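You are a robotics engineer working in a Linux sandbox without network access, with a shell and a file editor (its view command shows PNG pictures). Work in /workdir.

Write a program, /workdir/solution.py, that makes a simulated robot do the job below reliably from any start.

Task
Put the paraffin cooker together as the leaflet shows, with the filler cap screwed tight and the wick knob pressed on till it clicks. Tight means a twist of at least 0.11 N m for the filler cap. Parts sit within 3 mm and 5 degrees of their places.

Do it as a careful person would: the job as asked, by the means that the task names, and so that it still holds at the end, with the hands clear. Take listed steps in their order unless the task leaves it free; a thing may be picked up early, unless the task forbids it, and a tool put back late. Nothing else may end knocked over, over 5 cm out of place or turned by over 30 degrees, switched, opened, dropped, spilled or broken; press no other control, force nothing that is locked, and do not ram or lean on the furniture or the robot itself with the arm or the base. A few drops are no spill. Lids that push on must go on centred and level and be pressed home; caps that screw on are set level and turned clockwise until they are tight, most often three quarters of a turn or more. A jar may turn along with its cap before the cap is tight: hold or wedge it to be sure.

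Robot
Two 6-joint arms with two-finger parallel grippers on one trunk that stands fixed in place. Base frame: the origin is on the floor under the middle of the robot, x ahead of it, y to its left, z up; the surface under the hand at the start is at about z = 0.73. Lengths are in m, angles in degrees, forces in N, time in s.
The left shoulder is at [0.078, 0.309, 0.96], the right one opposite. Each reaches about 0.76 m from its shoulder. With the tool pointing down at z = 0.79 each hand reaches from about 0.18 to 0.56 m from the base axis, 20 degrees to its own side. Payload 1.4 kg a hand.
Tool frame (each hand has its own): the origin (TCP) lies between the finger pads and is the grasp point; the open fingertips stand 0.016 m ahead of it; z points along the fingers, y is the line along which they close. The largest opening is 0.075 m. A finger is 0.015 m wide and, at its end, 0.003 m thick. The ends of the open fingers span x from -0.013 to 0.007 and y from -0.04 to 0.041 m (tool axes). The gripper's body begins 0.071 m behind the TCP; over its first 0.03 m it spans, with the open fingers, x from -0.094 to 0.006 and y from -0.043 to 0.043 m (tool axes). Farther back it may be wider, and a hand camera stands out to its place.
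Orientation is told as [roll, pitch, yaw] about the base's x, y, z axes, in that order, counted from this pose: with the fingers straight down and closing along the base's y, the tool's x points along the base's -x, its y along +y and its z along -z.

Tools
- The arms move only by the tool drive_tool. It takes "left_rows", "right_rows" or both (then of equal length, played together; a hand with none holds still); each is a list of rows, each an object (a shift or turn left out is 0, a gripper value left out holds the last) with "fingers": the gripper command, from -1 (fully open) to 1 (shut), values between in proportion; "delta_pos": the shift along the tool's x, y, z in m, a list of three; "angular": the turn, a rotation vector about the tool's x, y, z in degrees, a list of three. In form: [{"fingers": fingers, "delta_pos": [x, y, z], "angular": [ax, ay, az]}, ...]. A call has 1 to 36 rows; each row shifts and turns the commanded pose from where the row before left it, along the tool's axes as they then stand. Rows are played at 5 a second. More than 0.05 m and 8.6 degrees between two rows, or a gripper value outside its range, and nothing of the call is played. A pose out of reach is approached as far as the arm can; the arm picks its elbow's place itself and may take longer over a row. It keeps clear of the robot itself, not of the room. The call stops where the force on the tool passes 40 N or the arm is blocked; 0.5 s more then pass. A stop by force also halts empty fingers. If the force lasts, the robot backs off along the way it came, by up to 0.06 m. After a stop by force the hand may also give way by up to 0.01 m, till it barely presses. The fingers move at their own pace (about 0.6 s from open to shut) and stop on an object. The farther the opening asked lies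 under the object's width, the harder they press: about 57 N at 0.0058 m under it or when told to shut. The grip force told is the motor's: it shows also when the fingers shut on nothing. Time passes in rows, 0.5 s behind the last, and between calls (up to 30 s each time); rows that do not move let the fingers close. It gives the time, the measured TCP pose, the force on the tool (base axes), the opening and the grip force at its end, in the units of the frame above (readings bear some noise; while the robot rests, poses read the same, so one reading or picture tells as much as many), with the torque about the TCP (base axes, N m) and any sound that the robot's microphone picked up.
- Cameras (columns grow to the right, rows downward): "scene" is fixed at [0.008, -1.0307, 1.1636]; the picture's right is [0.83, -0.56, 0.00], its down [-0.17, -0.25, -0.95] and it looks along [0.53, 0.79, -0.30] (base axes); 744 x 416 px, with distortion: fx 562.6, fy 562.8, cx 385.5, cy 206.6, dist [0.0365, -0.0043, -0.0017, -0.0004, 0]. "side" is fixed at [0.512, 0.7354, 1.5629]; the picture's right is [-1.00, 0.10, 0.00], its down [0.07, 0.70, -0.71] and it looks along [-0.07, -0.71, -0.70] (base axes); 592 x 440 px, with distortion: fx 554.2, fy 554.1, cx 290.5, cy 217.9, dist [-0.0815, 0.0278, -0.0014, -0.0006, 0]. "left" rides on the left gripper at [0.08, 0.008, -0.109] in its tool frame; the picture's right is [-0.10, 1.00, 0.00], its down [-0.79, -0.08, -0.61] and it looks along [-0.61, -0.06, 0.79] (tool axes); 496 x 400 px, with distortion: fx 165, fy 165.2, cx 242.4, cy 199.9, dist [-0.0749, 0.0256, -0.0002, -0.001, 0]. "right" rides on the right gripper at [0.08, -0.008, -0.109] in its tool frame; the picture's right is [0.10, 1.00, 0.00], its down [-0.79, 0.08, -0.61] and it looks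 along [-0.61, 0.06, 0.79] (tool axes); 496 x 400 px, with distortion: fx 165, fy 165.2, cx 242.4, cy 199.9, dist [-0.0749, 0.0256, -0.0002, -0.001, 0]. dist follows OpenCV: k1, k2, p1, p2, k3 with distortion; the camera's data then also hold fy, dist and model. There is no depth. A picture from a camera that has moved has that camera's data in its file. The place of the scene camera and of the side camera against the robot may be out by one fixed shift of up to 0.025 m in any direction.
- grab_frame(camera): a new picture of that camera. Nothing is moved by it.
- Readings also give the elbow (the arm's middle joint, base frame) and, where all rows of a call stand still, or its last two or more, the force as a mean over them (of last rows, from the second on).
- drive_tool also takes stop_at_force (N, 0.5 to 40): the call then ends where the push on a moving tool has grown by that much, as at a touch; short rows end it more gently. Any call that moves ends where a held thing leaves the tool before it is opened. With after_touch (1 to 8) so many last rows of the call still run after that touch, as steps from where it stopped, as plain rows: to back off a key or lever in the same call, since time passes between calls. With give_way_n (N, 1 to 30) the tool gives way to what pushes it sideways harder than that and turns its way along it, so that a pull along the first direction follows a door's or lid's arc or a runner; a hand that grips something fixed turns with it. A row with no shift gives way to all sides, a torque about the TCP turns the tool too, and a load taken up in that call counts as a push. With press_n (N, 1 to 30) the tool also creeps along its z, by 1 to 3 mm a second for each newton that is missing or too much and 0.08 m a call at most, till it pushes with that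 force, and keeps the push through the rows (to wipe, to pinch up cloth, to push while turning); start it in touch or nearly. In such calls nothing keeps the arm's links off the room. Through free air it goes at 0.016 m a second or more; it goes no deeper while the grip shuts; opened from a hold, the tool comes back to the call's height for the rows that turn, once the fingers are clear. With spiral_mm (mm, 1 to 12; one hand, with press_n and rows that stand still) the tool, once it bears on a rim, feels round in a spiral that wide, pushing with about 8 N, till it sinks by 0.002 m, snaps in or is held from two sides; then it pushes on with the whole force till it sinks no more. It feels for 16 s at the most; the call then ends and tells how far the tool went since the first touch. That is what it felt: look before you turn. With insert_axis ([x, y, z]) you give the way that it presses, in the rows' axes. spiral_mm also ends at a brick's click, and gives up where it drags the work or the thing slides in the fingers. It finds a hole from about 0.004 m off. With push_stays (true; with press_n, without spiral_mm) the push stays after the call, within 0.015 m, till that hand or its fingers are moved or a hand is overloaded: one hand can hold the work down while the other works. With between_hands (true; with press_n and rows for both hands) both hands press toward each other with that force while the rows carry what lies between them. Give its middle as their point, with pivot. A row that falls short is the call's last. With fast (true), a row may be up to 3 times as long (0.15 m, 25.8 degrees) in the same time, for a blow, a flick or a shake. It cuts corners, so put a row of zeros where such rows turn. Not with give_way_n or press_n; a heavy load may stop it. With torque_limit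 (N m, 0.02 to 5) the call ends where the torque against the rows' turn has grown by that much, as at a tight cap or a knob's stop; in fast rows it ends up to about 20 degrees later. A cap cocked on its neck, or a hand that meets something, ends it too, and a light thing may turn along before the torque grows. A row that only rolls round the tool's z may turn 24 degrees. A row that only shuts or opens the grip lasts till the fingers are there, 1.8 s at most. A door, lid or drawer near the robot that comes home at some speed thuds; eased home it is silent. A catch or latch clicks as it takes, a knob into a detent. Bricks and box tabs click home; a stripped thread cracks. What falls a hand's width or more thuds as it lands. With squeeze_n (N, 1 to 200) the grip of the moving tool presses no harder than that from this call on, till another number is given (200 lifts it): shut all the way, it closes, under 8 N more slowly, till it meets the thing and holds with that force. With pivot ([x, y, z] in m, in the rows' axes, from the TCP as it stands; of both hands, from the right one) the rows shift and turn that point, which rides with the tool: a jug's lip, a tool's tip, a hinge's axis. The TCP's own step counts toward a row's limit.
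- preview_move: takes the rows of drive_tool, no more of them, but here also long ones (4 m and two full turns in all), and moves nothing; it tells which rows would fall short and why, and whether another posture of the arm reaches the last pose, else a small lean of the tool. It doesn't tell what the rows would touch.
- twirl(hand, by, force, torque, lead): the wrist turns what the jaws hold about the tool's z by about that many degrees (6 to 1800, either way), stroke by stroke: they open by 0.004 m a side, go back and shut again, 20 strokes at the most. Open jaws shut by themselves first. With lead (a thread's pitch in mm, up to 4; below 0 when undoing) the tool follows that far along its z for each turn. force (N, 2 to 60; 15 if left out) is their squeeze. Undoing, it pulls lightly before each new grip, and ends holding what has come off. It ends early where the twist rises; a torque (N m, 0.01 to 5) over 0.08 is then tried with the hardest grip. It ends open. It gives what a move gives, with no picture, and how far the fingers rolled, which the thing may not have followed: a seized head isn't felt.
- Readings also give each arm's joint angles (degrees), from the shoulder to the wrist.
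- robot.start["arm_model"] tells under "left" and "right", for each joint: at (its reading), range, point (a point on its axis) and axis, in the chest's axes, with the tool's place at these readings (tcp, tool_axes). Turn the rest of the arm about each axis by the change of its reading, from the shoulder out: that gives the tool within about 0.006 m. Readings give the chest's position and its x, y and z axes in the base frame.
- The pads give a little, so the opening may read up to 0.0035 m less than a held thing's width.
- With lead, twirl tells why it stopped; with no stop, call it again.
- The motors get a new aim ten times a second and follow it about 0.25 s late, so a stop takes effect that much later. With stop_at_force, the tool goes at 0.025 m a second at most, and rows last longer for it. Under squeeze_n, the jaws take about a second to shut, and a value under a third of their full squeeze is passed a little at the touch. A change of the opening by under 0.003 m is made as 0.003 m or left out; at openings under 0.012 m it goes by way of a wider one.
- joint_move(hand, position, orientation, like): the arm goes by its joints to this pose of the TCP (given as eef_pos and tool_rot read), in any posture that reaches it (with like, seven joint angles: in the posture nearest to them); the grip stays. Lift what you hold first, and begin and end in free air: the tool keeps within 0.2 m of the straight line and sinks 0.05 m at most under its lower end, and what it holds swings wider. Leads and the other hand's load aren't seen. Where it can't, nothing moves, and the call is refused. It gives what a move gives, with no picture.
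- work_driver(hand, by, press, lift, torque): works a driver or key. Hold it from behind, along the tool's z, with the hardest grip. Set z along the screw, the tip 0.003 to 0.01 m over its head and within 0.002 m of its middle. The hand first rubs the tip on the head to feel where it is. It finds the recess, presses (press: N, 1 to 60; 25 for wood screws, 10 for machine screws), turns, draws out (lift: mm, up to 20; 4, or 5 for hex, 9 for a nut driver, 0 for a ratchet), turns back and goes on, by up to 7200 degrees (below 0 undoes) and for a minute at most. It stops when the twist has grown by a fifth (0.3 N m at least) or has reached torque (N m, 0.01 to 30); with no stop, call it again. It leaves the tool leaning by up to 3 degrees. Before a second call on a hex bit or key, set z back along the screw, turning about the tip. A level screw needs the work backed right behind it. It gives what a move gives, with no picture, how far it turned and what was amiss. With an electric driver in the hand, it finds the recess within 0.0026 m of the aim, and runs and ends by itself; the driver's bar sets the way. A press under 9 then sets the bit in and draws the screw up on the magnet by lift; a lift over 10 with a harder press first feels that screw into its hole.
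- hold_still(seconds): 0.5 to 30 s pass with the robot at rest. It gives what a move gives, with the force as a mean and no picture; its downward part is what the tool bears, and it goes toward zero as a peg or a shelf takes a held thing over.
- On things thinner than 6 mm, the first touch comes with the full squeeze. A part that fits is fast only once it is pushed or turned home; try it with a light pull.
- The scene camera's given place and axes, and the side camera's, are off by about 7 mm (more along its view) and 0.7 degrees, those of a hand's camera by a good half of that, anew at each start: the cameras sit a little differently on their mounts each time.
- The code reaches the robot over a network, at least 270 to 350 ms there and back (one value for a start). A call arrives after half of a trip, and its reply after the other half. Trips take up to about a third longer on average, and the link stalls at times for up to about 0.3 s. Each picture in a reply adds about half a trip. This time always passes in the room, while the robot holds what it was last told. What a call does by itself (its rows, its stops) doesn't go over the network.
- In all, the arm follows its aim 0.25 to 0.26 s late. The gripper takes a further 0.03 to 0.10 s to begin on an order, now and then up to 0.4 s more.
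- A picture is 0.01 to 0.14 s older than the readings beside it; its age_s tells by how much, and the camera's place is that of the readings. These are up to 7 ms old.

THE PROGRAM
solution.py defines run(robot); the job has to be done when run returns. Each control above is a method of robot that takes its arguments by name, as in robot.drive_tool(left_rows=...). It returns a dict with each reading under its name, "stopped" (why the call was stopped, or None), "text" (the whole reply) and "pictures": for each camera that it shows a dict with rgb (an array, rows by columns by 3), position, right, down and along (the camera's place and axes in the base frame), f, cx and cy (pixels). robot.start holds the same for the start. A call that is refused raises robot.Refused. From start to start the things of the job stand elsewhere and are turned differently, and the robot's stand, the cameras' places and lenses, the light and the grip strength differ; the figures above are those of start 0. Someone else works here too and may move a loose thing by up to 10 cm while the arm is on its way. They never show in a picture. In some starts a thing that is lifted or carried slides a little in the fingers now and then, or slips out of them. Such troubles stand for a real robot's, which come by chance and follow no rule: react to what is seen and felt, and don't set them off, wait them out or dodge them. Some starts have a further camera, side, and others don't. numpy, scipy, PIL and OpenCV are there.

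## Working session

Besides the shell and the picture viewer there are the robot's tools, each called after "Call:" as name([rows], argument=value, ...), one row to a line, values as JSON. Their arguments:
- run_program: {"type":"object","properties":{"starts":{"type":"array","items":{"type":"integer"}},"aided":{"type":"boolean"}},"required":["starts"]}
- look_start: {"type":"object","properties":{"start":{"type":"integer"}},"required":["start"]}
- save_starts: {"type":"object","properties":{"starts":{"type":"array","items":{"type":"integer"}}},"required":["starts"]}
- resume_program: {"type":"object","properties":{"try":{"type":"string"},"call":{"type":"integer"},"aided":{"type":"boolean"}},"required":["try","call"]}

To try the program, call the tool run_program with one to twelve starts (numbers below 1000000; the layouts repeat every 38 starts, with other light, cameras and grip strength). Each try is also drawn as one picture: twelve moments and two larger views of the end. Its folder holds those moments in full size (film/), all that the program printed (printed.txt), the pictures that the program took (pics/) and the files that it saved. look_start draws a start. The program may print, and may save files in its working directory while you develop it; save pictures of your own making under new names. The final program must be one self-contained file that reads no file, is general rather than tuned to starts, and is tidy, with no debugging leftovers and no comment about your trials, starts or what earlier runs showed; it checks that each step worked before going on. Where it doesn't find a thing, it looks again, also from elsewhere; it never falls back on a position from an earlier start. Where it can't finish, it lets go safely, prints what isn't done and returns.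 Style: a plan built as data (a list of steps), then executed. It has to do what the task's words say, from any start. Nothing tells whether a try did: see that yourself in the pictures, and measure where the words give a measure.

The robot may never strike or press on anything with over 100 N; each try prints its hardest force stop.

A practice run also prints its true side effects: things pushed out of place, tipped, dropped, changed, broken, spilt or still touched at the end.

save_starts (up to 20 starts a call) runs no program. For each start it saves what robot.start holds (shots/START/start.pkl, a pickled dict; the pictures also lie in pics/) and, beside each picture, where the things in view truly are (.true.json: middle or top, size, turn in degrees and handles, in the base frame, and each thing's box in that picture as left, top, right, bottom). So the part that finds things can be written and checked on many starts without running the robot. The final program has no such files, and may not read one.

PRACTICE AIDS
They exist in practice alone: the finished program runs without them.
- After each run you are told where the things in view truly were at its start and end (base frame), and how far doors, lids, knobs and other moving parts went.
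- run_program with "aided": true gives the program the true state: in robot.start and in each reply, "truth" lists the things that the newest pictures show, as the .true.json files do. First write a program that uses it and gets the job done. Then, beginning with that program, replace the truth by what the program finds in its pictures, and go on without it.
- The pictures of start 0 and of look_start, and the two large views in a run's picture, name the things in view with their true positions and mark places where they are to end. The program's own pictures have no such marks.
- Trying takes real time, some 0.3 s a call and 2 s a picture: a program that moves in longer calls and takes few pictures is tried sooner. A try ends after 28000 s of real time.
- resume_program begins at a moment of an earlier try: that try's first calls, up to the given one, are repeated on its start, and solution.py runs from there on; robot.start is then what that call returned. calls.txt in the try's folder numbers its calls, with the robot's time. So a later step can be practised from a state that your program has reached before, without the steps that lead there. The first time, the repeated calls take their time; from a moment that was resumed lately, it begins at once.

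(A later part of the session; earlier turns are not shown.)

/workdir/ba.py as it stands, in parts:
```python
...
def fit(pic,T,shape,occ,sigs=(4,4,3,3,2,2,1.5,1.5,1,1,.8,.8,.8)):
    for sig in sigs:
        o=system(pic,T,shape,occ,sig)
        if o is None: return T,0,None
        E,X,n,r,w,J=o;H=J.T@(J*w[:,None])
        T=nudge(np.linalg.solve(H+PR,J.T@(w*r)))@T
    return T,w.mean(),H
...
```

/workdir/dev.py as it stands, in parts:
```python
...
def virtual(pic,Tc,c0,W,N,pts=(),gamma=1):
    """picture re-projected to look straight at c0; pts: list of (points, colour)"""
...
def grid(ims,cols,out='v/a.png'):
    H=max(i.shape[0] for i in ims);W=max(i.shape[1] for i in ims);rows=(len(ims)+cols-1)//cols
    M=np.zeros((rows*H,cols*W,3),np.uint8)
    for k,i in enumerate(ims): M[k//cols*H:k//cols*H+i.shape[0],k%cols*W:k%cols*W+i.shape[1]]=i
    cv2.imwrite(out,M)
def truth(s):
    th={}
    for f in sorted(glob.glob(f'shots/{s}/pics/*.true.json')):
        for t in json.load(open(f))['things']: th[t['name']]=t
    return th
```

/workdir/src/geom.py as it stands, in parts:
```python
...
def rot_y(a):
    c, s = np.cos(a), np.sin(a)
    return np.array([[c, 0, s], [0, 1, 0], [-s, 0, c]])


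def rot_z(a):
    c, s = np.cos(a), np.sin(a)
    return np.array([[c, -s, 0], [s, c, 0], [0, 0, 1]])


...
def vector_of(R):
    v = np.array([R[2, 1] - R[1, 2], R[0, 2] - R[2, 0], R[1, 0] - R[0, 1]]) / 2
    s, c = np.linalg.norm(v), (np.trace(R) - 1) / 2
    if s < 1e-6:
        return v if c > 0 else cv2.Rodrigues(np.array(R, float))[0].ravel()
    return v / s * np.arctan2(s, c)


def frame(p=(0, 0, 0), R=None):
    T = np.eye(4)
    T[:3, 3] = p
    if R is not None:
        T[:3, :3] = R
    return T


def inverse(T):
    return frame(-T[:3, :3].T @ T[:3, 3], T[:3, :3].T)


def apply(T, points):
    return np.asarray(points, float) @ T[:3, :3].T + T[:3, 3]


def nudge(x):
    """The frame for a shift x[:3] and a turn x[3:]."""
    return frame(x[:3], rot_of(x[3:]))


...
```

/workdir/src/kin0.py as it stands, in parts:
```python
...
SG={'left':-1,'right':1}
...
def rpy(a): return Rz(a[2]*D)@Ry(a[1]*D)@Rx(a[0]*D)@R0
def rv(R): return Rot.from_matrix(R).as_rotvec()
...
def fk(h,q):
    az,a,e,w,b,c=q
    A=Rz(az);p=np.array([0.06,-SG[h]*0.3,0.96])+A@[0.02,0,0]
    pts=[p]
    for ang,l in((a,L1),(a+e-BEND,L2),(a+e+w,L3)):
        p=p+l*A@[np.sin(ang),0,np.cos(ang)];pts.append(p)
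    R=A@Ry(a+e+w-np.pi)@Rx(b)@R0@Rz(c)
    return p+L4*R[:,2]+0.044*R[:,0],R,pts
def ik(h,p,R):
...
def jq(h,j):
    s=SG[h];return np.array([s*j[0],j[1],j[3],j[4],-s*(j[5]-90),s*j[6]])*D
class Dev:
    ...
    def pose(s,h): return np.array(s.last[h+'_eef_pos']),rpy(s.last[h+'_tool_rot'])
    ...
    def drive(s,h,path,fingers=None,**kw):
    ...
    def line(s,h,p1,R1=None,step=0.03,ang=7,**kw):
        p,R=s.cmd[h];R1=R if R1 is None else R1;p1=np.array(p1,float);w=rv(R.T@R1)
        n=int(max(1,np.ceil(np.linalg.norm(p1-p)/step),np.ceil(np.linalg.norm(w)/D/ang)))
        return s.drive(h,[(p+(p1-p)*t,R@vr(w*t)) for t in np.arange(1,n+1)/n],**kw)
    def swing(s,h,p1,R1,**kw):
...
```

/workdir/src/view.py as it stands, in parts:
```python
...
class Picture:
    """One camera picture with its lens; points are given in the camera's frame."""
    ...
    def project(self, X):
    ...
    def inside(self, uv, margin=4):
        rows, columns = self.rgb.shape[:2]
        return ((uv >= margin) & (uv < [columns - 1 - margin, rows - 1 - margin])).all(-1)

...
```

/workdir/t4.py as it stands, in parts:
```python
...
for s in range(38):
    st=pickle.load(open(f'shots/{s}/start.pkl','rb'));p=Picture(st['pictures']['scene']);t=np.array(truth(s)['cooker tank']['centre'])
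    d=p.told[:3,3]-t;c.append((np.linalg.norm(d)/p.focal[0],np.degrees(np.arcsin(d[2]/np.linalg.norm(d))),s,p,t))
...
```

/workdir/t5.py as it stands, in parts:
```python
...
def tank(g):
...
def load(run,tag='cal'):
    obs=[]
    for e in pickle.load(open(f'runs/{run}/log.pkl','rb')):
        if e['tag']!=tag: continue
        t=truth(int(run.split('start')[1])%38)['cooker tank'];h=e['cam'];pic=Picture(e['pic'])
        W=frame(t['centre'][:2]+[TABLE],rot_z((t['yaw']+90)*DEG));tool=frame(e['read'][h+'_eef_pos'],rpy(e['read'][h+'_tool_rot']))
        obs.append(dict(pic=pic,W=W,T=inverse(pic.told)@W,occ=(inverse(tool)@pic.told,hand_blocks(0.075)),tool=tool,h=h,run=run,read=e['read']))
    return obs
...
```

View /workdir/v/a.png

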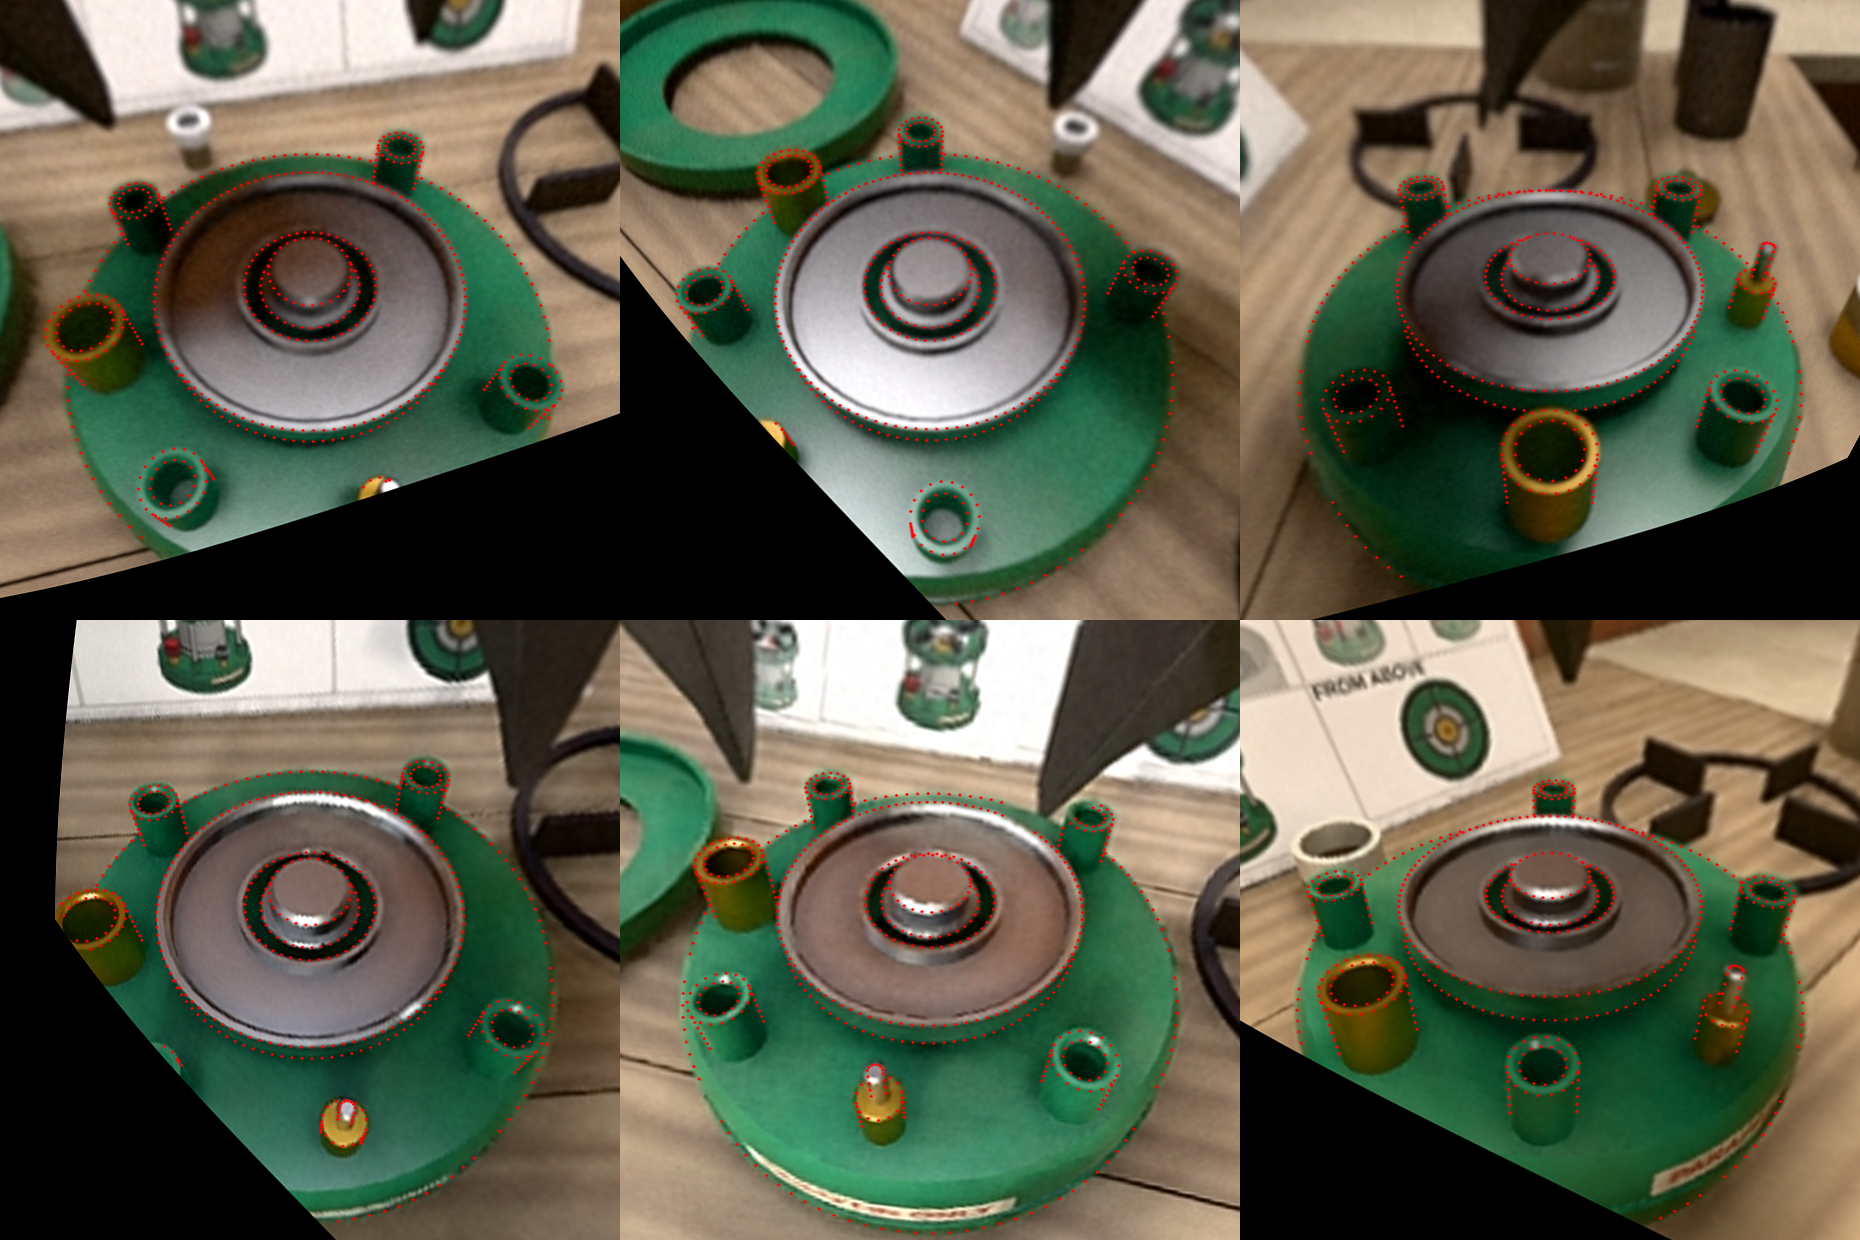

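```bash
cd /workdir; cat > t6.py <<'E'
from t5 import *
from scipy.optimize import least_squares
sys.path.insert(0,'src');import kin0
G,Ts=pickle.load(open('v/ba.pkl','rb'));sh=tank(G)
obs=sum([load(r) for r in('004_start36','004_start2','004_start4')],[])
for o,T in zip(obs,Ts):
    o['T'],o['q'],o['H']=fit(o['pic'],T,sh,o['occ'],(1,.8,.8))
    o['qj']=kin0.ik(o['h'],o['tool'][:3,3],o['tool'][:3,:3]);o['M']=o['occ'][0]
    if o['qj'] is None: o['qj']=kin0.jq(o['h'],o['read'][o['h']+'_joint angles'])
obs=[o for o in obs if o['q']>0.52]
pickle.dump([{k:v for k,v in o.items() if k not in('pic','occ')} for o in obs],open('v/poses.pkl','wb'))
E
python3 t6.py; cat > t7.py <<'E'
from dev import *
from scipy.optimize import least_squares
sys.path.insert(0,'src');import kin0
obs=pickle.load(open('v/poses.pkl','rb'))
def axes(h,q):
    p,R,pts=kin0.fk(h,q);A=rot_z(q[0]);t=A[:,1];u=A@rot_y(q[1]+q[2]+q[3]-np.pi)[:,0]
    return [(np.array([.06,-kin0.SG[h]*.3,.96]),UP),(pts[0],t),(pts[1],t),(pts[2],t),(pts[3],u),(pts[3],R[:,2])],p,R,pts
def torque(h,q):
    ax,p,R,pts=axes(h,q)
    m=[(1,1.5,(pts[0]+pts[1])/2),(2,1.0,(pts[1]+pts[2])/2),(3,.45,(pts[2]+pts[3])/2),(4,.4,pts[3]),(5,.7,p+R@[-.04,0,-.09])]
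    return np.array([sum(np.cross(c-ax[j][0],[0,0,-9.81*w])@ax[j][1] for i,w,c in m if i>=j) for j in range(6)])
for o in obs:
    o['tau']=torque(o['h'],o['qj']);o['L']=np.linalg.cholesky(np.linalg.inv(np.linalg.inv(o['H'])*4+np.diag([.0003]*3+[.001]*3)**2))
    o['F0']=frame(*kin0.fk(o['h'],o['qj'])[:2])
def model(o,x):
    q=o['qj']+x[:6]*DEG+x[6:12]*DEG*o['tau']+x[24:30]*DEG*np.tanh(o['tau']/.05)
    return nudge(np.r_[x[18:21]*MM,x[21:24]*DEG])@frame(*kin0.fk(o['h'],q)[:2])@inverse(o['F0'])@o['tool']@o['M']@nudge(np.r_[x[12:15]*MM,x[15:18]*DEG])
def err(o,x,sc):
    T=o['T'].copy();T[:3,3]=apply(T,[0,0,sc[1]*MM])*(1+sc[0]/100)
    Dm=inverse(model(o,x))@o['W']@inverse(T);return np.r_[Dm[:3,3],vector_of(Dm[:3,:3])]
groups=sorted({(o['run'],o['h']) for o in obs})
def run(name,sig,show=False):
    sig=np.array(sig,float)+1e-6;sc=np.array([-1.5,0]);X={g:np.zeros(30) for g in groups}
    for it in range(3):
        A=np.zeros((2+30*6,)*2);b=np.zeros(len(A))
        for gi,g in enumerate(groups):
            idx=np.r_[0,1,2+30*gi+np.arange(30)];A[idx[2:],idx[2:]]+=1/sig**2;b[idx[2:]]-=X[g]/sig**2
            for o in obs:
                if (o['run'],o['h'])!=g: continue
                v=np.r_[sc,X[g]];f=lambda v:o['L'].T@err(o,v[2:],v[:2]);r=f(v);J=np.array([(f(v+1e-3*e)-r)/1e-3 for e in np.eye(32)]).T
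                A[np.ix_(idx,idx)]+=J.T@J;b[idx]-=J.T@r
        d=np.linalg.solve(A,b);sc=sc+d[:2]
        for gi,g in enumerate(groups): X[g]=X[g]+d[2+30*gi:32+30*gi]
    Es=np.array([err(o,X[o['run'],o['h']],sc) for o in obs]);tip=np.array([e[:3]+np.cross(e[3:],apply(o['T'],[0,0,.07])) for e,o in zip(Es,obs)])
    print(name,'scale,z',sc,'rms at tank mm',tip.std(0)*1e3,'rot',Es[:,3:].std(0)/DEG,'chi',np.mean([np.sum((o['L'].T@e)**2) for e,o in zip(Es,obs)])/6)
    if show:
        for g in groups: print(g,X[g][:6],'k',X[g][7:12],'m',X[g][12:18],'b',X[g][18:24],'bl',X[g][25:30])
    return X,Es
if __name__=='__main__':
    Z=[0]*6
    run('mount only',Z+Z+[5,5,5,5,5,5]+Z+Z)
    run('offs',[3]*6+Z+[3,3,3,.5,.5,.5]+Z+Z,True)
    run('offs+base',[3]*6+Z+[3,3,3,.5,.5,.5]+[10]*3+[2]*3+Z)
    run('offs+k',[3]*6+[0,.3,.3,1,1,1]+[3,3,3,.5,.5,.5]+Z+Z,True)
    run('all',[3]*6+[0,.3,.3,1,1,1]+[5,5,5,3,3,3]+[10]*3+[2]*3+[0,0,0,1,1,1],True)
E
python3 t7.py
```

```text
mount only scale,z [ 0.88 -0.26] rms at tank mm [5.62 7.24 5.17] rot [1.33 1.26 1.71] chi 93.79316050783433
offs scale,z [0.93 1.98] rms at tank mm [3.25 6.42 2.75] rot [0.82 0.73 1.13] chi 47.45799024110868
('004_start2', 'left') [-0.05 -0.29  0.27 -0.44  0.24 -1.61] k [ 0. -0. -0.  0.  0.] m [  4.47   2.9  -10.74  -0.04   0.3   -0.21] b [-0.  0.  0. -0. -0.  0.] bl [-0.  0. -0.  0.  0.]
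('004_start2', 'right') [-0.83  0.13  0.19  0.81  0.43  0.05] k [ 0.  0.  0. -0.  0.] m [-1.51  5.1  -7.88 -0.29  0.08  0.19] b [ 0.  0.  0. -0.  0.  0.] bl [ 0.  0.  0. -0.  0.]
('004_start36', 'left') [-1.13  0.09 -0.01 -1.29  2.04 -1.51] k [ 0. -0. -0.  0.  0.] m [-2.06  2.98 -2.36 -0.74  0.78  0.68] b [-0.  0.  0. -0. -0.  0.] bl [ 0. -0.  0.  0.  0.]
('004_start36', 'right') [-0.7  -0.38  0.26  1.53 -1.85 -2.91] k [-0.  0.  0. -0. -0.] m [0.66 6.99 2.49 1.52 0.57 0.34] b [ 0.  0.  0. -0.  0.  0.] bl [-0.  0.  0. -0. -0.]
('004_start4', 'left') [-1.34 -0.29  2.3  -4.04 -1.28  0.38] k [-0.  0.  0. -0.  0.] m [ 0.85  5.03 -5.97 -0.24  1.48 -0.52] b [ 0. -0. -0.  0.  0. -0.] bl [-0.  0. -0. -0.  0.]
('004_start4', 'right') [-0.   -0.59  0.7  -1.4   0.79 -0.2 ] k [ 0. -0. -0.  0.  0.] m [-0.27  0.28  5.53 -0.58  0.21  0.3 ] b [-0. -0.  0.  0. -0. -0.] bl [-0.  0. -0.  0.  0.]
offs+base scale,z [  0.36 -17.52] rms at tank mm [2.97 5.52 2.6 ] rot [0.81 0.42 0.64] chi 33.76645390915012
offs+k scale,z [ 0.18 -0.82] rms at tank mm [2.85 5.04 2.29] rot [0.96 0.46 0.71] chi 28.480322397433593
('004_start2', 'left') [-0.09 -2.1   0.02 -0.55  0.36 -1.57] k [0.1  0.14 0.07 0.64 0.07] m [ 3.75  2.17 -7.81  0.17  0.4  -0.07] b [ 0.  0.  0.  0. -0. -0.] bl [-0.  0. -0.  0.  0.]
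('004_start2', 'right') [-0.83  0.02 -0.11  1.13  0.45  0.09] k [ 0.01 -0.03  0.56 -0.55  0.16] m [-1.68  4.55 -6.65 -0.31  0.04  0.12] b [ 0.  0.  0. -0.  0.  0.] bl [ 0. -0.  0.  0.  0.]
('004_start36', 'left') [-1.19 -3.12  0.3  -1.3   2.09 -1.59] k [0.18 0.06 0.76 2.01 0.05] m [-2.09  0.12  3.09 -0.59  0.81  0.73] b [-0.  0. -0.  0. -0.  0.] bl [-0.  0.  0.  0.  0.]
('004_start36', 'right') [-0.53  4.21 -3.39  4.18 -2.03 -2.83] k [-0.19 -0.05  0.86 -5.12 -0.09] m [ 0.76  4.78 -1.71  0.5   0.34  0.14] b [ 0.  0.  0. -0.  0.  0.] bl [ 0. -0.  0. -0. -0.]
('004_start4', 'left') [ -0.22  -1.03 -36.07  -2.73  -5.44   1.83] k [-0.21  6.14  7.18  4.86  0.31] m [ -2.61 -23.93  16.61  -0.58   3.79   2.29] b [ 0. -0. -0.  0. -0. -0.] bl [-0. -0. -0.  0.  0.]
('004_start4', 'right') [-0.38 -3.21  1.18 -1.95  1.21 -0.29] k [0.24 0.1  0.21 0.74 0.16] m [ 0.77  2.01  7.42 -0.22  0.11  0.03] b [-0. -0. -0.  0. -0. -0.] bl [-0.  0.  0.  0.  0.]
all scale,z [ -0.75 -14.94] rms at tank mm [2.44 4.65 2.5 ] rot [0.64 0.28 0.38] chi 22.542060976094344
('004_start2', 'left') [ 1.09 -0.62 -1.29 -0.32  0.29 -0.14] k [0.08 0.31 0.32 1.05 0.03] m [ 1.25  1.03 -5.5   0.1   1.26 -1.33] b [ 6.49 -6.2  16.16 -0.46 -0.79 -1.21] bl [-0.   -0.   -0.12  0.06  0.52]
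('004_start2', 'right') [-2.17 -0.75 -0.34  1.9   0.64  0.24] k [0.1  0.07 0.63 1.23 0.04] m [-1.93  0.45 -2.72 -0.73  0.06  0.15] b [11.04  4.5  13.29  0.25 -0.84  1.59] bl [-0.   -0.    0.15  0.15  0.87]
('004_start36', 'left') [ 1.75  0.06  0.31 -2.11  1.76 -1.28] k [ 0.08  0.01  0.5   1.17 -0.02] m [ 0.58 -0.01  4.5  -0.54  0.04  0.54] b [10.81 -3.69 15.15  0.   -1.85 -1.75] bl [ 0.    0.    0.12  0.17 -0.38]
('004_start36', 'right') [-2.71  0.98 -1.3   3.51 -1.42 -0.53] k [0.06 0.33 0.44 0.57 0.05] m [-0.68 -0.72  2.52 -0.25  0.96 -1.15] b [22.31  0.59 19.26  0.2  -1.25  3.53] bl [ 0.   -0.    0.02  0.19  1.02]
('004_start4', 'left') [  9.12  -9.16 -33.76   4.22  -8.3    4.38] k [ 0.27  4.92  9.09 -2.98  0.07] m [-10.6   -7.58  10.58   0.52   7.03  -2.86] b [ 91.76  22.97 -75.55   1.67  -6.92 -10.35] bl [-0.   -0.    0.47  1.38  1.49]
('004_start4', 'right') [-0.56 -1.    0.17 -1.21  1.26  0.29] k [ 0.14 -0.11  0.88  1.05  0.03] m [ 0.05 -1.86 13.21 -0.09  0.2  -0.12] b [ 4.73 -5.38 11.69 -0.07 -0.89  0.54] bl [-0.    0.    0.04  0.07  0.65]
```

```bash
cd /workdir; cat > t8.py <<'E'
from t7 import *
for g in (('004_start2','right'),('004_start36','left'),('004_start4','left')):
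    print(g)
    for o in obs:
        if (o['run'],o['h'])!=g: continue
        T=o['T'].copy();T[:3,3]*=0.985
        true=o['W']@inverse(T)@inverse(o['M']);R=o['tool'][:3,:3]
        dw=vector_of(true[:3,:3]@R.T);ax=axes(o['h'],o['qj'])[0]
        print(np.round(o['qj']/DEG).astype(int),'dp',np.round((true[:3,3]-o['tool'][:3,3])*1e3,1),'dw',np.round(dw/DEG,1),'tool',np.round(R.T@dw/DEG,1),'tau',o['tau'][3:],round(o['q'],2))
E
python3 t8.py
```

```text
('004_start2', 'right')
[ 35  17  97  55  25 -66] dp [ 3.1 -4.5  4.2] dw [-0.6  1.9 -0.6] tool [-1.5  0.2  1.4] tau [ 0.25 -0.19 -0.  ] 0.66
[ 22  15 101  39  33 -52] dp [ 0.6 -6.1  1.5] dw [ 0.2  1.9 -0.4] tool [-1.2  0.1  1.5] tau [ 0.59 -0.24  0.  ] 0.65
[ 50  34  80  58  -4 -31] dp [ 3.5 -5.9  3.5] dw [-0.5  1.4 -0.8] tool [-1.2  0.8  0.8] tau [0.18 0.05 0.  ] 0.66
[ 32  59  23  85   4 -17] dp [-0.8 -7.5 -0.1] dw [ 0.2  1.3 -0.9] tool [-0.9  0.7  1.1] tau [ 0.3  -0.03 -0.  ] 0.68
[ 44  22  94  51   3 -12] dp [ 3.6 -5.7  3.8] dw [-0.5  1.6 -0.5] tool [-0.9  1.3  0.7] tau [ 0.32 -0.02  0.  ] 0.64
[ 41  66  25  86  12 -11] dp [ 3.8 -8.3  3.3] dw [ 0.   0.7 -0.9] tool [-0.5  0.2  1.1] tau [ 0.06 -0.11 -0.01] 0.66
[ 41  66  24  86  11 -10] dp [ 3.2 -8.1  3.3] dw [ 0.1  0.8 -0.9] tool [-0.6  0.2  1. ] tau [ 0.09 -0.1  -0.  ] 0.68
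[ 26   7 121  25   8   3] dp [ 0.6 -5.1  3.9] dw [-0.   1.3 -0.3] tool [-0.3  1.1  0.7] tau [ 0.65 -0.07 -0.  ] 0.66
[38 60 34 86 -5 33] dp [ 0.9 -6.3  4.5] dw [-0.2  0.6 -0.9] tool [0.2 0.7 0.8] tau [-0.01  0.03  0.  ] 0.69
[36 38 77 57 -6 46] dp [-0.5 -6.4  3.9] dw [-0.3  0.7 -0.8] tool [0.6 0.6 0.7] tau [ 0.2   0.03 -0.  ] 0.65
[ 50  21  92  45 -17  55] dp [ 0.7 -8.4  0.1] dw [-0.8  1.1 -0.4] tool [1.1 0.9 0.1] tau [ 0.53  0.12 -0.  ] 0.66
[ 55  16 108  52 -28  77] dp [ 3.6 -7.   4. ] dw [-1.   1.1 -0.8] tool [1.6 0.6 0.1] tau [0.1  0.22 0.  ] 0.65
[36 55 37 87  1 84] dp [ 0.  -8.   3.1] dw [-1.1  0.5 -1.1] tool [ 1.  -0.5  1.1] tau [ 0.02 -0.04 -0.  ] 0.68
[ 36  29  88  63 -18  87] dp [-1.5 -3.2  4.3] dw [-0.6  0.5 -0.8] tool [ 1.  -0.1  0.6] tau [-0.01  0.14  0.  ] 0.65
[ 49  15 112  44 -18  88] dp [ 1.9 -7.5  3.6] dw [-0.9  1.1 -0.8] tool [1.6 0.2 0.3] tau [ 0.25  0.13 -0.  ] 0.64
[ 41  39  66  87 -11  95] dp [ 2.8 -3.3  4.8] dw [-1.   0.4 -1.2] tool [ 1.2 -0.3  1.1] tau [-0.29  0.07  0.  ] 0.65
('004_start36', 'left')
[ -58   42   68   63   23 -107] dp [ 1.1 -3.5  1.3] dw [ 0.  -3.7  1. ] tool [ 2.4 -2.6 -1.4] tau [ 0.17 -0.18  0.01] 0.66
[-42  46  65  78   6 -94] dp [ 3.7 -3.2 -2. ] dw [ 1.4 -4.2  0.6] tool [ 2.3 -3.5 -1.5] tau [-0.24 -0.02 -0.  ] 0.68
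[-53  28  91  37  16 -32] dp [ 2.5 -7.6  4. ] dw [ 0.  -3.5  1.5] tool [-1.6 -3.4 -0.8] tau [ 0.58 -0.12  0.  ] 0.63
[-60  53  49  73  17 -27] dp [ 2.  -9.6 -1.3] dw [-0.4 -3.9  0.7] tool [-2.  -3.3 -1. ] tau [ 0.12 -0.14 -0.01] 0.66
[-52  66  18  87  14 -18] dp [ 2.1 -9.2 -0.9] dw [-0.1 -4.3  1.1] tool [-2.5 -3.5 -1.2] tau [ 0.2  -0.12 -0.01] 0.66
[-54  19 109  24   5  -4] dp [  2.5 -10.1   4. ] dw [ 0.2 -3.4  1.5] tool [-3.1 -2.1 -0.1] tau [ 0.68 -0.03 -0.  ] 0.62
[-40   4 114  21  -3   0] dp [ 0.5 -9.6  7. ] dw [ 0.3 -3.2  2.1] tool [-3.1 -2.3 -0. ] tau [0.93 0.02 0.  ] 0.65
[-52  25  98  24  10   4] dp [-0.7 -9.4  5.8] dw [-0.3 -3.5  1.7] tool [-3.2 -2.2 -0.4] tau [ 0.8  -0.08 -0.01] 0.64
[-37  43  66  57  -4   8] dp [ 0.4 -8.4  2.8] dw [ 0.9 -4.   1.5] tool [-3.7 -2.2 -0.6] tau [0.32 0.03 0.  ] 0.67
[-51  53  40  85  13  10] dp [ -1.1 -12.   -2.2] dw [-0.1 -4.2  0.7] tool [-3.6 -2.  -1.2] tau [ 0.03 -0.12 -0.01] 0.67
[-54  14 114  13  -2  11] dp [ 0.5 -9.3  5.6] dw [-0.4 -3.3  2. ] tool [-3.5 -1.6 -0. ] tau [ 0.91  0.01 -0.  ] 0.63
[-64  38  69  67   8  42] dp [ -3.8 -11.9  -2.7] dw [-1.1 -3.8  0.8] tool [-3.9  0.2 -0.8] tau [ 0.13 -0.09 -0.  ] 0.69
[-62  55  43  84  10  45] dp [ -4.2 -12.4  -4. ] dw [-1.  -3.9  0.6] tool [-3.9  0.3 -1.2] tau [-0.06 -0.11 -0.  ] 0.68
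[-30  46  65  64 -41  66] dp [-3.9 -8.6  0.2] dw [ 1.2 -3.2  1.1] tool [-3.1  1.5  0.8] tau [0.09 0.33 0.01] 0.65
[-30  39  66  81 -35  85] dp [-3.1 -8.6 -1.1] dw [ 1.  -3.3  0.9] tool [-2.8  2.1  0.5] tau [-0.14  0.28  0.  ] 0.67
('004_start4', 'left')
[-67  31  91  35  31 -64] dp [ -6.9 -18.3   8.5] dw [-1.7 -1.2 -1.3] tool [ 2.2 -1.   0.2] tau [ 0.55 -0.23  0.  ] 0.55
[-67  25  91  28  32 -40] dp [-12.6  -5.2 -13.4] dw [ 1.  -0.5 -1.4] tool [ 0.2 -0.1  1.8] tau [ 0.8  -0.21  0.  ] 0.54
[-70  43  71  39  29 -40] dp [ -5.1 -18.1   7. ] dw [-1.8 -1.5 -1.4] tool [ 1.7 -2.1  0.3] tau [ 0.64 -0.21 -0.  ] 0.56
[-61  39  69  35   3 -26] dp [-13.4  -1.  -18.9] dw [ 1.6 -1.2 -1.4] tool [-0.8  0.3  2.3] tau [ 0.89 -0.02  0.01] 0.56
[-59  48  44  67  19 -14] dp [ -8.1 -22.7   3.4] dw [-2.3 -2.3 -2. ] tool [ 0.8 -3.6  1. ] tau [ 0.47 -0.15 -0.01] 0.6
[-54  41  62  49   6   2] dp [ -8.7 -20.8   7.2] dw [-2.5 -3.3 -2. ] tool [-0.3 -4.2  1.9] tau [ 0.69 -0.05 -0.  ] 0.59
[-61  34  73  41   1  12] dp [-22.4   6.3 -32. ] dw [ 2.1 -0.  -1.8] tool [0.5 1.8 2.1] tau [ 0.78 -0.01 -0.  ] 0.59
[-50  53  53  43  -6  13] dp [ -7.  -15.8   9.8] dw [-2.7 -4.1 -1.5] tool [-1.4 -4.3  2.4] tau [ 0.76  0.04 -0.  ] 0.59
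[-44  37  75  37 -19  21] dp [ -6.7 -15.4  11. ] dw [-3.3 -4.6 -1.2] tool [-1.7 -4.5  3.2] tau [0.73 0.14 0.  ] 0.58
[-55  25  88  32 -15  38] dp [-10.8 -18.3  10.7] dw [-3.6 -3.6 -1.5] tool [-2.6 -3.6  3. ] tau [ 0.84  0.1  -0.01] 0.61
```

```bash
cd /workdir; sed -i "s/^obs=pickle.load(open('v\/poses.pkl','rb'))/obs=[o for o in pickle.load(open('v\/poses.pkl','rb')) if (o['run'],o['h'])!=('004_start4','left')]/; s/2+30\*6/2+30*len(groups)/" t7.py; python3 t7.py
```

```text
mount only scale,z [1.15 0.78] rms at tank mm [4.59 3.8  3.76] rot [1.19 1.31 1.43] chi 46.44849286431776
offs scale,z [0.85 5.65] rms at tank mm [1.21 1.77 1.32] rot [0.52 0.74 0.8 ] chi 5.456560432060907
('004_start2', 'left') [-0.06  0.09  0.42 -0.79  0.26 -1.64] k [ 0.  0. -0.  0.  0.] m [  4.54   2.22 -10.63  -0.12   0.29  -0.21] b [-0.  0. -0. -0. -0.  0.] bl [ 0.  0. -0.  0.  0.]
('004_start2', 'right') [-0.84  0.45  0.37  0.46  0.42  0.05] k [-0.  0.  0. -0.  0.] m [-1.48  4.38 -7.47 -0.31  0.1   0.18] b [ 0.  0. -0. -0.  0.  0.] bl [ 0.  0.  0. -0.  0.]
('004_start36', 'left') [-1.12  0.39  0.22 -1.69  2.02 -1.5 ] k [ 0. -0. -0.  0.  0.] m [-2.2   2.2  -2.06 -0.81  0.79  0.67] b [-0.  0. -0. -0. -0.  0.] bl [0. 0. 0. 0. 0.]
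('004_start36', 'right') [-0.7  -0.21  0.67  0.98 -1.87 -2.91] k [-0.  0.  0. -0. -0.] m [0.7  6.35 3.27 1.56 0.59 0.36] b [ 0.  0. -0. -0.  0.  0.] bl [-0.  0.  0. -0. -0.]
('004_start4', 'right') [-0.03 -0.36  1.22 -2.13  0.83 -0.22] k [ 0. -0. -0.  0.  0.] m [-0.09 -0.09  5.96 -0.57  0.17  0.27] b [-0. -0.  0.  0. -0. -0.] bl [-0.  0. -0.  0.  0.]
offs+base scale,z [1.18 3.24] rms at tank mm [0.5  0.57 0.61] rot [0.27 0.16 0.18] chi 0.7798593003407378
offs+k scale,z [0.75 5.59] rms at tank mm [0.84 0.92 1.  ] rot [0.55 0.43 0.45] chi 2.473075005050545
('004_start2', 'left') [-0.12 -1.67  0.49 -0.97  0.38 -1.65] k [0.09 0.11 0.25 1.52 0.14] m [ 3.72  0.33 -7.63 -0.03  0.41 -0.05] b [-0.  0. -0. -0. -0.  0.] bl [-0.  0. -0.  0.  0.]
('004_start2', 'right') [-0.84  0.29  0.3   0.74  0.47  0.06] k [ 0.   -0.05  0.76  0.54  0.15] m [-1.61  2.34 -5.69 -0.44  0.05  0.12] b [ 0. -0.  0. -0.  0.  0.] bl [0. 0. 0. 0. 0.]
('004_start36', 'left') [-1.17 -2.64  0.55 -1.74  2.05 -1.58] k [0.17 0.07 0.84 2.89 0.11] m [-2.45 -1.74  3.21 -0.79  0.87  0.76] b [-0.  0. -0.  0. -0.  0.] bl [-0.  0.  0.  0.  0.]
('004_start36', 'right') [-0.56  4.75 -3.49  3.58 -2.01 -2.87] k [-0.21  0.05  0.8  -4.27 -0.08] m [ 0.85  3.25 -1.28  0.4   0.35  0.15] b [ 0.  0.  0. -0.  0.  0.] bl [ 0. -0.  0. -0. -0.]
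('004_start4', 'right') [-0.39 -2.64  0.58 -2.93  1.21 -0.29] k [ 0.21  0.36 -0.14  1.18  0.16] m [ 0.79  1.48  7.05 -0.26  0.1   0.02] b [-0. -0. -0.  0. -0. -0.] bl [-0.  0.  0.  0.  0.]
all scale,z [0.97 5.88] rms at tank mm [0.41 0.47 0.51] rot [0.22 0.15 0.14] chi 0.5271539884302745
('004_start2', 'left') [ 0.48 -0.19 -0.16 -1.1   0.3  -0.5 ] k [0.04 0.16 0.3  0.98 0.02] m [ 1.42  1.27 -7.71  0.14  1.13 -1.04] b [ 3.95 -1.22  1.34 -0.22 -0.55 -0.67] bl [-0.   -0.   -0.09  0.08  0.48]
('004_start2', 'right') [-1.09 -0.15  0.46  0.85  0.65  0.22] k [ 0.03 -0.02  0.63  0.75  0.04] m [-1.83  1.02 -5.13 -0.61  0.04  0.17] b [ 5.44 -3.48 -0.5  -0.16 -0.32  0.5 ] bl [-0.    0.    0.11  0.15  0.82]
('004_start36', 'left') [ 0.77  1.26  0.1  -2.94  1.74 -1.09] k [-0.    0.02  0.3   0.43 -0.02] m [ 0.14  0.49  1.6  -0.47  0.13  0.42] b [ 6.31  5.56  0.96  0.46 -1.42 -0.73] bl [ 0.    0.    0.08  0.17 -0.42]
('004_start36', 'right') [-1.51  1.44 -1.53  2.99 -1.39 -0.82] k [-0.01  0.34  0.34 -0.04  0.03] m [-0.7  -0.04 -0.4  -0.15  0.84 -0.9 ] b [15.92 -7.13  2.07 -0.24 -0.61  2.28] bl [ 0.   -0.    0.02  0.14  0.66]
('004_start4', 'right') [ 0.33  0.24 -0.29 -1.71  1.29  0.47] k [ 0.03 -0.1   0.64  0.41  0.02] m [ 0.1  -1.82 10.95 -0.03  0.2  -0.22] b [-0.16 -8.49 -3.87 -0.18 -0.56 -0.24] bl [ 0.   -0.    0.05  0.04  0.42]
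```

```bash
cd /workdir; cat > src/t_ctl.py <<'E'
def run(robot):
    import sys
    d=Dev(robot);h='right'
    out=open('out.txt','w');sys.stdout,keep=out,sys.stdout
    def sh(t):
        r=d.last;p,R=d.pose(h);print(t,'lag',np.round((p-d.cmd[h][0])*1e3,1),np.round(rv(R@d.cmd[h][1].T)/D,1),'z',r[h+'_eef_pos'][2],'F',r[h+'_ft_force'],r.get(h+'_mean force',''),r[h+'_moment'])
    d.swing('left',[0.28,0.46,1.0],rpy([0,-15,0]))
    P=np.array([0.50,-0.40,0.86]);R=rpy([0,-20,0])
    d.swing(h,P,R);sh('arr')
    for ax in(0,1):
        for i in range(6):
            P[ax]+=0.0005;d.line(h,P);sh(f'+{ax}')
        for i in range(6):
            P[ax]-=0.0005;d.line(h,P);sh(f'-{ax}')
    for i in range(6):
        P[2]-=0.004;d.line(h,P);sh('down')
    d.last=robot.hold_still(seconds=3);sh('hold')
    P[2]=0.77;d.line(h,P,fingers=1);sh('low')
    P[2]=0.72;r=d.line(h,P,step=0.004,stop_at_force=4);sh('touch');print([l for l in r['text'].split('\n') if not l.startswith(('left','chest','right_'))])
    P=d.cmd[h][0].copy()
    for i in range(5):
        P[2]-=0.002;d.line(h,P);sh('push')
    for i in range(7):
        P[2]+=0.002;d.line(h,P);sh('up')
    r=d.drive(h,[d.cmd[h]]*8,press_n=8);sh('press');print([l for l in r['text'].split('\n') if not l.startswith(('left','chest','right_'))])
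    d.drive(h,[d.cmd[h]]*2);sh('zero')
    P=d.cmd[h][0]+[0,0,0.05];d.line(h,P);sh('up')
    sys.stdout=keep;out.close()
E
cat src/kin0.py src/t_ctl.py > solution.py
```

```text
(no output)
```

Call:
run_program(starts=[0], aided=true)

```text
start 0: the program ran to its end; ended at 62 s after 50 calls; force stops 0; side effects: none; picture: runs/005_start0/film.png
truly, at the start (base frame, m): cooker tank middle [0.512, -0.084, 0.773], turned -92.0 degrees; wick carrier middle [0.429, 0.08, 0.749], turned 94.0 degrees; inner flame tube middle [0.428, -0.343, 0.772], turned -24.0 degrees; outer flame tube middle [0.356, -0.163, 0.772], turned -173.0 degrees; burner jacket middle [0.435, -0.523, 0.777], turned 17.0 degrees; flame spreader middle [0.527, -0.253, 0.744], turned 0.0 degrees; filler strainer middle [0.446, 0.218, 0.746], turned -21.0 degrees; cooker leg middle [0.509, 0.285, 0.798], turned -90.0 degrees; cooker leg middle [0.554, 0.285, 0.798], turned -90.0 degrees; cooker leg middle [0.599, 0.285, 0.798], turned -90.0 degrees; cooker leg middle [0.644, 0.285, 0.798], turned -90.0 degrees; cooker top middle [0.597, 0.146, 0.744], turned -91.0 degrees; pot stand middle [0.615, -0.523, 0.745], turned -85.0 degrees; filler cap middle [0.368, -0.066, 0.741], turned 142.0 degrees; wick knob middle [0.383, 0.249, 0.739], turned 153.0 degrees; blue mailer right front ear middle [0.374, 0.553, 0.731], turned to -0.0 degrees (shut 90.0, open 0.0)
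truly, at the end (base frame, m): cooker tank middle [0.512, -0.084, 0.773], turned -92.0 degrees; wick carrier middle [0.429, 0.08, 0.749], turned 94.0 degrees; inner flame tube middle [0.428, -0.343, 0.772], turned -24.0 degrees; outer flame tube middle [0.356, -0.163, 0.772], turned -173.0 degrees; burner jacket middle [0.435, -0.523, 0.777], turned 17.0 degrees; flame spreader middle [0.527, -0.253, 0.744], turned 0.0 degrees; filler strainer middle [0.446, 0.218, 0.746], turned -21.0 degrees; cooker leg middle [0.509, 0.285, 0.798], turned -90.0 degrees; cooker leg middle [0.554, 0.285, 0.798], turned -90.0 degrees; cooker leg middle [0.599, 0.285, 0.798], turned -90.0 degrees; cooker leg middle [0.644, 0.285, 0.798], turned -90.0 degrees; cooker top middle [0.597, 0.146, 0.744], turned -91.0 degrees; pot stand middle [0.615, -0.523, 0.745], turned -85.0 degrees; filler cap middle [0.368, -0.066, 0.741], turned 142.0 degrees; wick knob middle [0.383, 0.249, 0.739], turned 153.0 degrees; blue mailer right front ear middle [0.374, 0.553, 0.731], turned to -0.0 degrees (shut 90.0, open 0.0)
truly, parts that move: blue mailer right front ear turns from 90 (shut) to 0 (open) degrees: -0 at the start, -0 to -0 on the way, -0 at the end
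```

```bash
cd /workdir; cat runs/005_start0/out.txt
```

```text
arr lag [-0.8 -0.  -0.4] [-0.2 -0.   0. ] z 0.8596 F [-2.7, 1.2, -0.8]  [0.0, 0.02, 0.0]
+0 lag [-1.3 -0.1 -0.2] [-0.3 -0.  -0. ] z 0.8598 F [-1.6, 0.7, -0.3]  [0.03, -0.01, 0.02]
+0 lag [-0.4 -0.2  0. ] [-0.3 -0.1 -0. ] z 0.86 F [-1.7, -0.8, 0.0]  [-0.01, -0.01, 0.0]
+0 lag [ 0.4 -0.5 -0.3] [-0.3 -0.2 -0. ] z 0.8597 F [-1.4, 0.1, -0.6]  [0.02, 0.03, 0.0]
+0 lag [ 0.  -0.5 -0.3] [-0.3 -0.2 -0. ] z 0.8597 F [-2.1, 0.4, -0.5]  [0.0, -0.02, -0.01]
+0 lag [ 0.2 -0.3  0.2] [-0.3 -0.2  0.1] z 0.8602 F [-1.6, 0.8, 0.3]  [-0.02, 0.01, 0.05]
+0 lag [ 0.5 -0.1  0. ] [-0.3 -0.2  0.1] z 0.86 F [-1.8, 0.7, -0.9]  [0.0, -0.04, 0.0]
-0 lag [ 0.9 -0.2  0.3] [-0.3 -0.2  0.1] z 0.8603 F [0.7, 0.1, -0.1]  [-0.02, -0.03, -0.01]
-0 lag [ 1.4 -0.2  0.2] [-0.3 -0.2  0.1] z 0.8602 F [-0.2, -0.4, 0.0]  [0.01, -0.03, -0.02]
-0 lag [ 0.3 -0.5 -0.3] [-0.3 -0.1 -0. ] z 0.8597 F [1.8, -0.1, -0.1]  [0.01, 0.0, -0.01]
-0 lag [-0.5 -0.4 -1.2] [-0.2  0.1  0. ] z 0.8588 F [1.2, -0.2, -0.1]  [0.0, 0.03, -0.02]
-0 lag [ 0.  -0.4 -1.2] [-0.2  0.1  0. ] z 0.8588 F [1.5, -0.7, -1.3]  [0.02, -0.01, 0.0]
-0 lag [-0.8 -0.3 -1. ] [-0.2  0.1  0. ] z 0.859 F [1.0, -0.8, 0.3]  [0.0, 0.01, -0.01]
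+1 lag [-0.8 -0.7 -1. ] [-0.2  0.1  0. ] z 0.859 F [2.0, -0.9, 0.0]  [-0.01, -0.02, -0.04]
+1 lag [-0.5  0.1 -1.2] [-0.2  0.1  0.1] z 0.8588 F [0.1, 0.5, 0.0]  [-0.01, 0.02, 0.02]
+1 lag [-0.5 -0.5 -1. ] [-0.2  0.1  0.1] z 0.859 F [0.9, -0.7, 0.1]  [0.01, 0.01, -0.02]
+1 lag [-0.7 -0.6 -1.5] [-0.2  0.1  0.2] z 0.8585 F [0.7, -0.2, 0.1]  [0.0, 0.01, 0.0]
+1 lag [-0.5  0.2 -1.5] [-0.2  0.1  0.3] z 0.8585 F [0.2, -1.0, -1.0]  [0.0, 0.02, 0.02]
+1 lag [-0.5 -0.3 -1.4] [-0.2  0.1  0.3] z 0.8586 F [0.5, 0.3, -0.3]  [-0.03, -0.01, 0.0]
-1 lag [-0.5  0.2 -1.4] [-0.2  0.1  0.3] z 0.8586 F [1.0, -0.3, -0.3]  [-0.06, 0.01, -0.04]
-1 lag [-0.3 -0.1 -0.7] [-0.2  0.1  0.2] z 0.8593 F [-0.2, -0.1, -0.8]  [-0.02, 0.02, -0.01]
-1 lag [-0.3  0.4 -0.7] [-0.2 -0.   0.2] z 0.8593 F [-0.3, 0.3, -0.4]  [0.04, 0.01, -0.04]
-1 lag [-0.1 -0.4 -0.5] [-0.2 -0.   0.1] z 0.8595 F [-0.4, 1.3, 0.1]  [-0.01, 0.0, 0.0]
-1 lag [-0.1  0.2 -0.5] [-0.3 -0.   0.1] z 0.8595 F [0.8, 0.4, 0.1]  [-0.01, 0.02, 0.02]
-1 lag [-0.1  0.6 -0.5] [-0.3 -0.   0.1] z 0.8595 F [-0.5, 0.4, -1.2]  [0.01, -0.05, -0.01]
down lag [-0.1  0.1  0.7] [-0.3 -0.   0.1] z 0.8567 F [0.6, 0.6, 1.4]  [0.0, 0.01, 0.0]
down lag [ 0.  -0.6  0.4] [-0.2 -0.   0.1] z 0.8524 F [-2.5, 1.4, 0.2]  [0.0, 0.07, -0.02]
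down lag [-0.3 -0.2  0.8] [-0.2 -0.   0.1] z 0.8488 F [0.1, 0.7, 1.3]  [0.0, 0.02, 0.01]
down lag [0.6 0.1 0.3] [-0.3 -0.1  0.1] z 0.8443 F [0.1, 0.4, 1.0]  [-0.02, 0.05, 0.01]
down lag [0.1 0.  0.2] [-0.2 -0.   0.1] z 0.8402 F [0.9, 0.9, 1.7]  [-0.01, 0.02, -0.01]
down lag [-0.4 -0.1  1. ] [-0.2 -0.   0.1] z 0.837 F [0.1, -0.2, -0.1]  [-0.02, 0.02, -0.01]
hold lag [-0.6  0.   0.9] [-0.2 -0.   0.1] z 0.8369 F [-0.9, -0.2, 0.1] [-0.22, 0.24, 0.43] [0.03, -0.01, -0.01]
low lag [ 0.3 -0.3  0.7] [ 0.1 -0.2  0.1] z 0.7707 F [0.6, 0.1, 0.9]  [0.02, 0.0, 0.0]
STOP stopped in row 9 (right hand): the force on the tool changed by as much as was asked; the commanded pose now lies on the row's line, as far along as the tool got []
touch lag [0. 0. 0.] [0. 0. 0.] z 0.7465 F [1.6, 0.5, 0.9]  [0.0, 0.04, -0.02]
['time: 43.8', "right joints allow a turn about the tool's z of: [130.0, -100.0]", "stopped in row 9 (right hand): the force on the tool changed by as much as was asked; the commanded pose now lies on the row's line, as far along as the tool got"]
push lag [-0.1 -0.4  1.5] [0. 0. 0.] z 0.746 F [-0.8, 0.6, 5.7]  [0.0, 0.04, 0.01]
push lag [-0.2 -0.3  3.1] [-0.  -0.  -0.1] z 0.7456 F [-1.8, 0.1, 6.8]  [0.01, 0.02, -0.01]
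push lag [-0.4 -0.4  4.5] [-0.  -0.  -0.1] z 0.745 F [-2.4, 0.4, 11.1]  [0.0, 0.06, 0.03]
push lag [-0.5 -0.3  6. ] [-0.   0.1 -0.1] z 0.7445 F [-3.1, 0.3, 14.5]  [-0.05, 0.07, 0.03]
push lag [-0.8 -0.2  7.2] [-0.   0.1 -0.1] z 0.7437 F [-3.4, 0.6, 19.6]  [-0.02, 0.07, 0.0]
up lag [-0.4  0.2  6.1] [-0.   0.1  0. ] z 0.7446 F [-2.1, 0.2, 16.4]  [0.0, 0.06, 0.0]
up lag [-0.3  0.1  4.6] [0.1 0.  0. ] z 0.7451 F [-0.9, 1.7, 13.0]  [0.01, 0.08, 0.01]
up lag [0.1 0.2 2.9] [0. 0. 0.] z 0.7454 F [-2.6, -0.5, 9.4]  [-0.01, 0.02, 0.02]
up lag [0.2 0.2 1.3] [0. 0. 0.] z 0.7458 F [-1.1, -0.1, 6.6]  [-0.01, 0.01, 0.02]
up lag [0.4 0.4 0.2] [ 0.  -0.1 -0. ] z 0.7467 F [-0.4, -0.2, 1.5]  [-0.01, -0.03, 0.02]
up lag [ 0.  -0.4 -1.4] [ 0.  -0.1 -0.1] z 0.7471 F [0.5, -1.1, -0.7]  [-0.01, 0.0, 0.0]
up lag [-0.4 -0.3 -1.7] [ 0.  -0.1 -0.1] z 0.7488 F [-0.3, -0.4, 0.1]  [0.03, -0.07, 0.0]
press lag [ 1.3  0.2 -5.1] [0.2 0.4 0.1] z 0.7454 F [-3.8, 0.5, 9.5] [-3.65, 0.61, 6.91] [0.03, 0.02, -0.04]
['time: 59.0', "right joints allow a turn about the tool's z of: [130.0, -100.0]"]
zero lag [ 1.3  0.2 -5.1] [0.2 0.4 0.1] z 0.7454 F [-4.9, 0.8, 9.9] [-4.27, 1.02, 9.11] [0.03, 0.02, 0.03]
up lag [ 2.5 -0.6 -9.5] [ 0.1  0.  -0.1] z 0.791 F [0.3, 0.0, -0.6]  [-0.01, -0.03, -0.01]
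```

```bash
cd /workdir; cat > t9.py <<'E'
from dev import *
names=['filler strainer','filler cap','wick knob','wick carrier','flame spreader','inner flame tube','outer flame tube','burner jacket','pot stand','cooker top']
V=[]
for s in range(38):
    st=pickle.load(open(f'shots/{s}/start.pkl','rb'));th=truth(s)
    for c in st['pictures']: V.append((Picture(st['pictures'][c]),th,c))
for run in('004_start36','004_start2','004_start4'):
    th=truth(int(run.split('start')[1]))
    for e in pickle.load(open(f'runs/{run}/log.pkl','rb')): V.append((Picture(e['pic']),th,'h'))
ims=[]
for n in names:
    C=[]
    for p,th,c in V:
        t=np.array(th[n]['centre']);X=apply(inverse(p.told),t);uv=p.project(X)
        if X[2]<0.05 or not p.inside(uv,25) or (c in('h','left','right') and uv[1]>165 and 100<uv[0]<390): continue
        d=p.told[:3,3]-t;C.append((X[2]/p.focal[0],np.degrees(np.arcsin(d[2]/np.linalg.norm(d))),p,t,c))
    C.sort(key=lambda a:a[0]);W=max(th[n]['size'])*1.25+0.02
    for a in [a for a in C if a[1]<26][:2]+[a for a in C if a[1]>30][:2]:
        im=virtual(a[2],a[2].told,a[3],W,235,gamma=.7);cv2.putText(im,f'{W*1e3:.0f} e{a[1]:.0f}',(2,12),0,.4,(0,255,255));ims.append(im)
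grid(ims,8)
E
python3 t9.py
```

```text
(no output)
```

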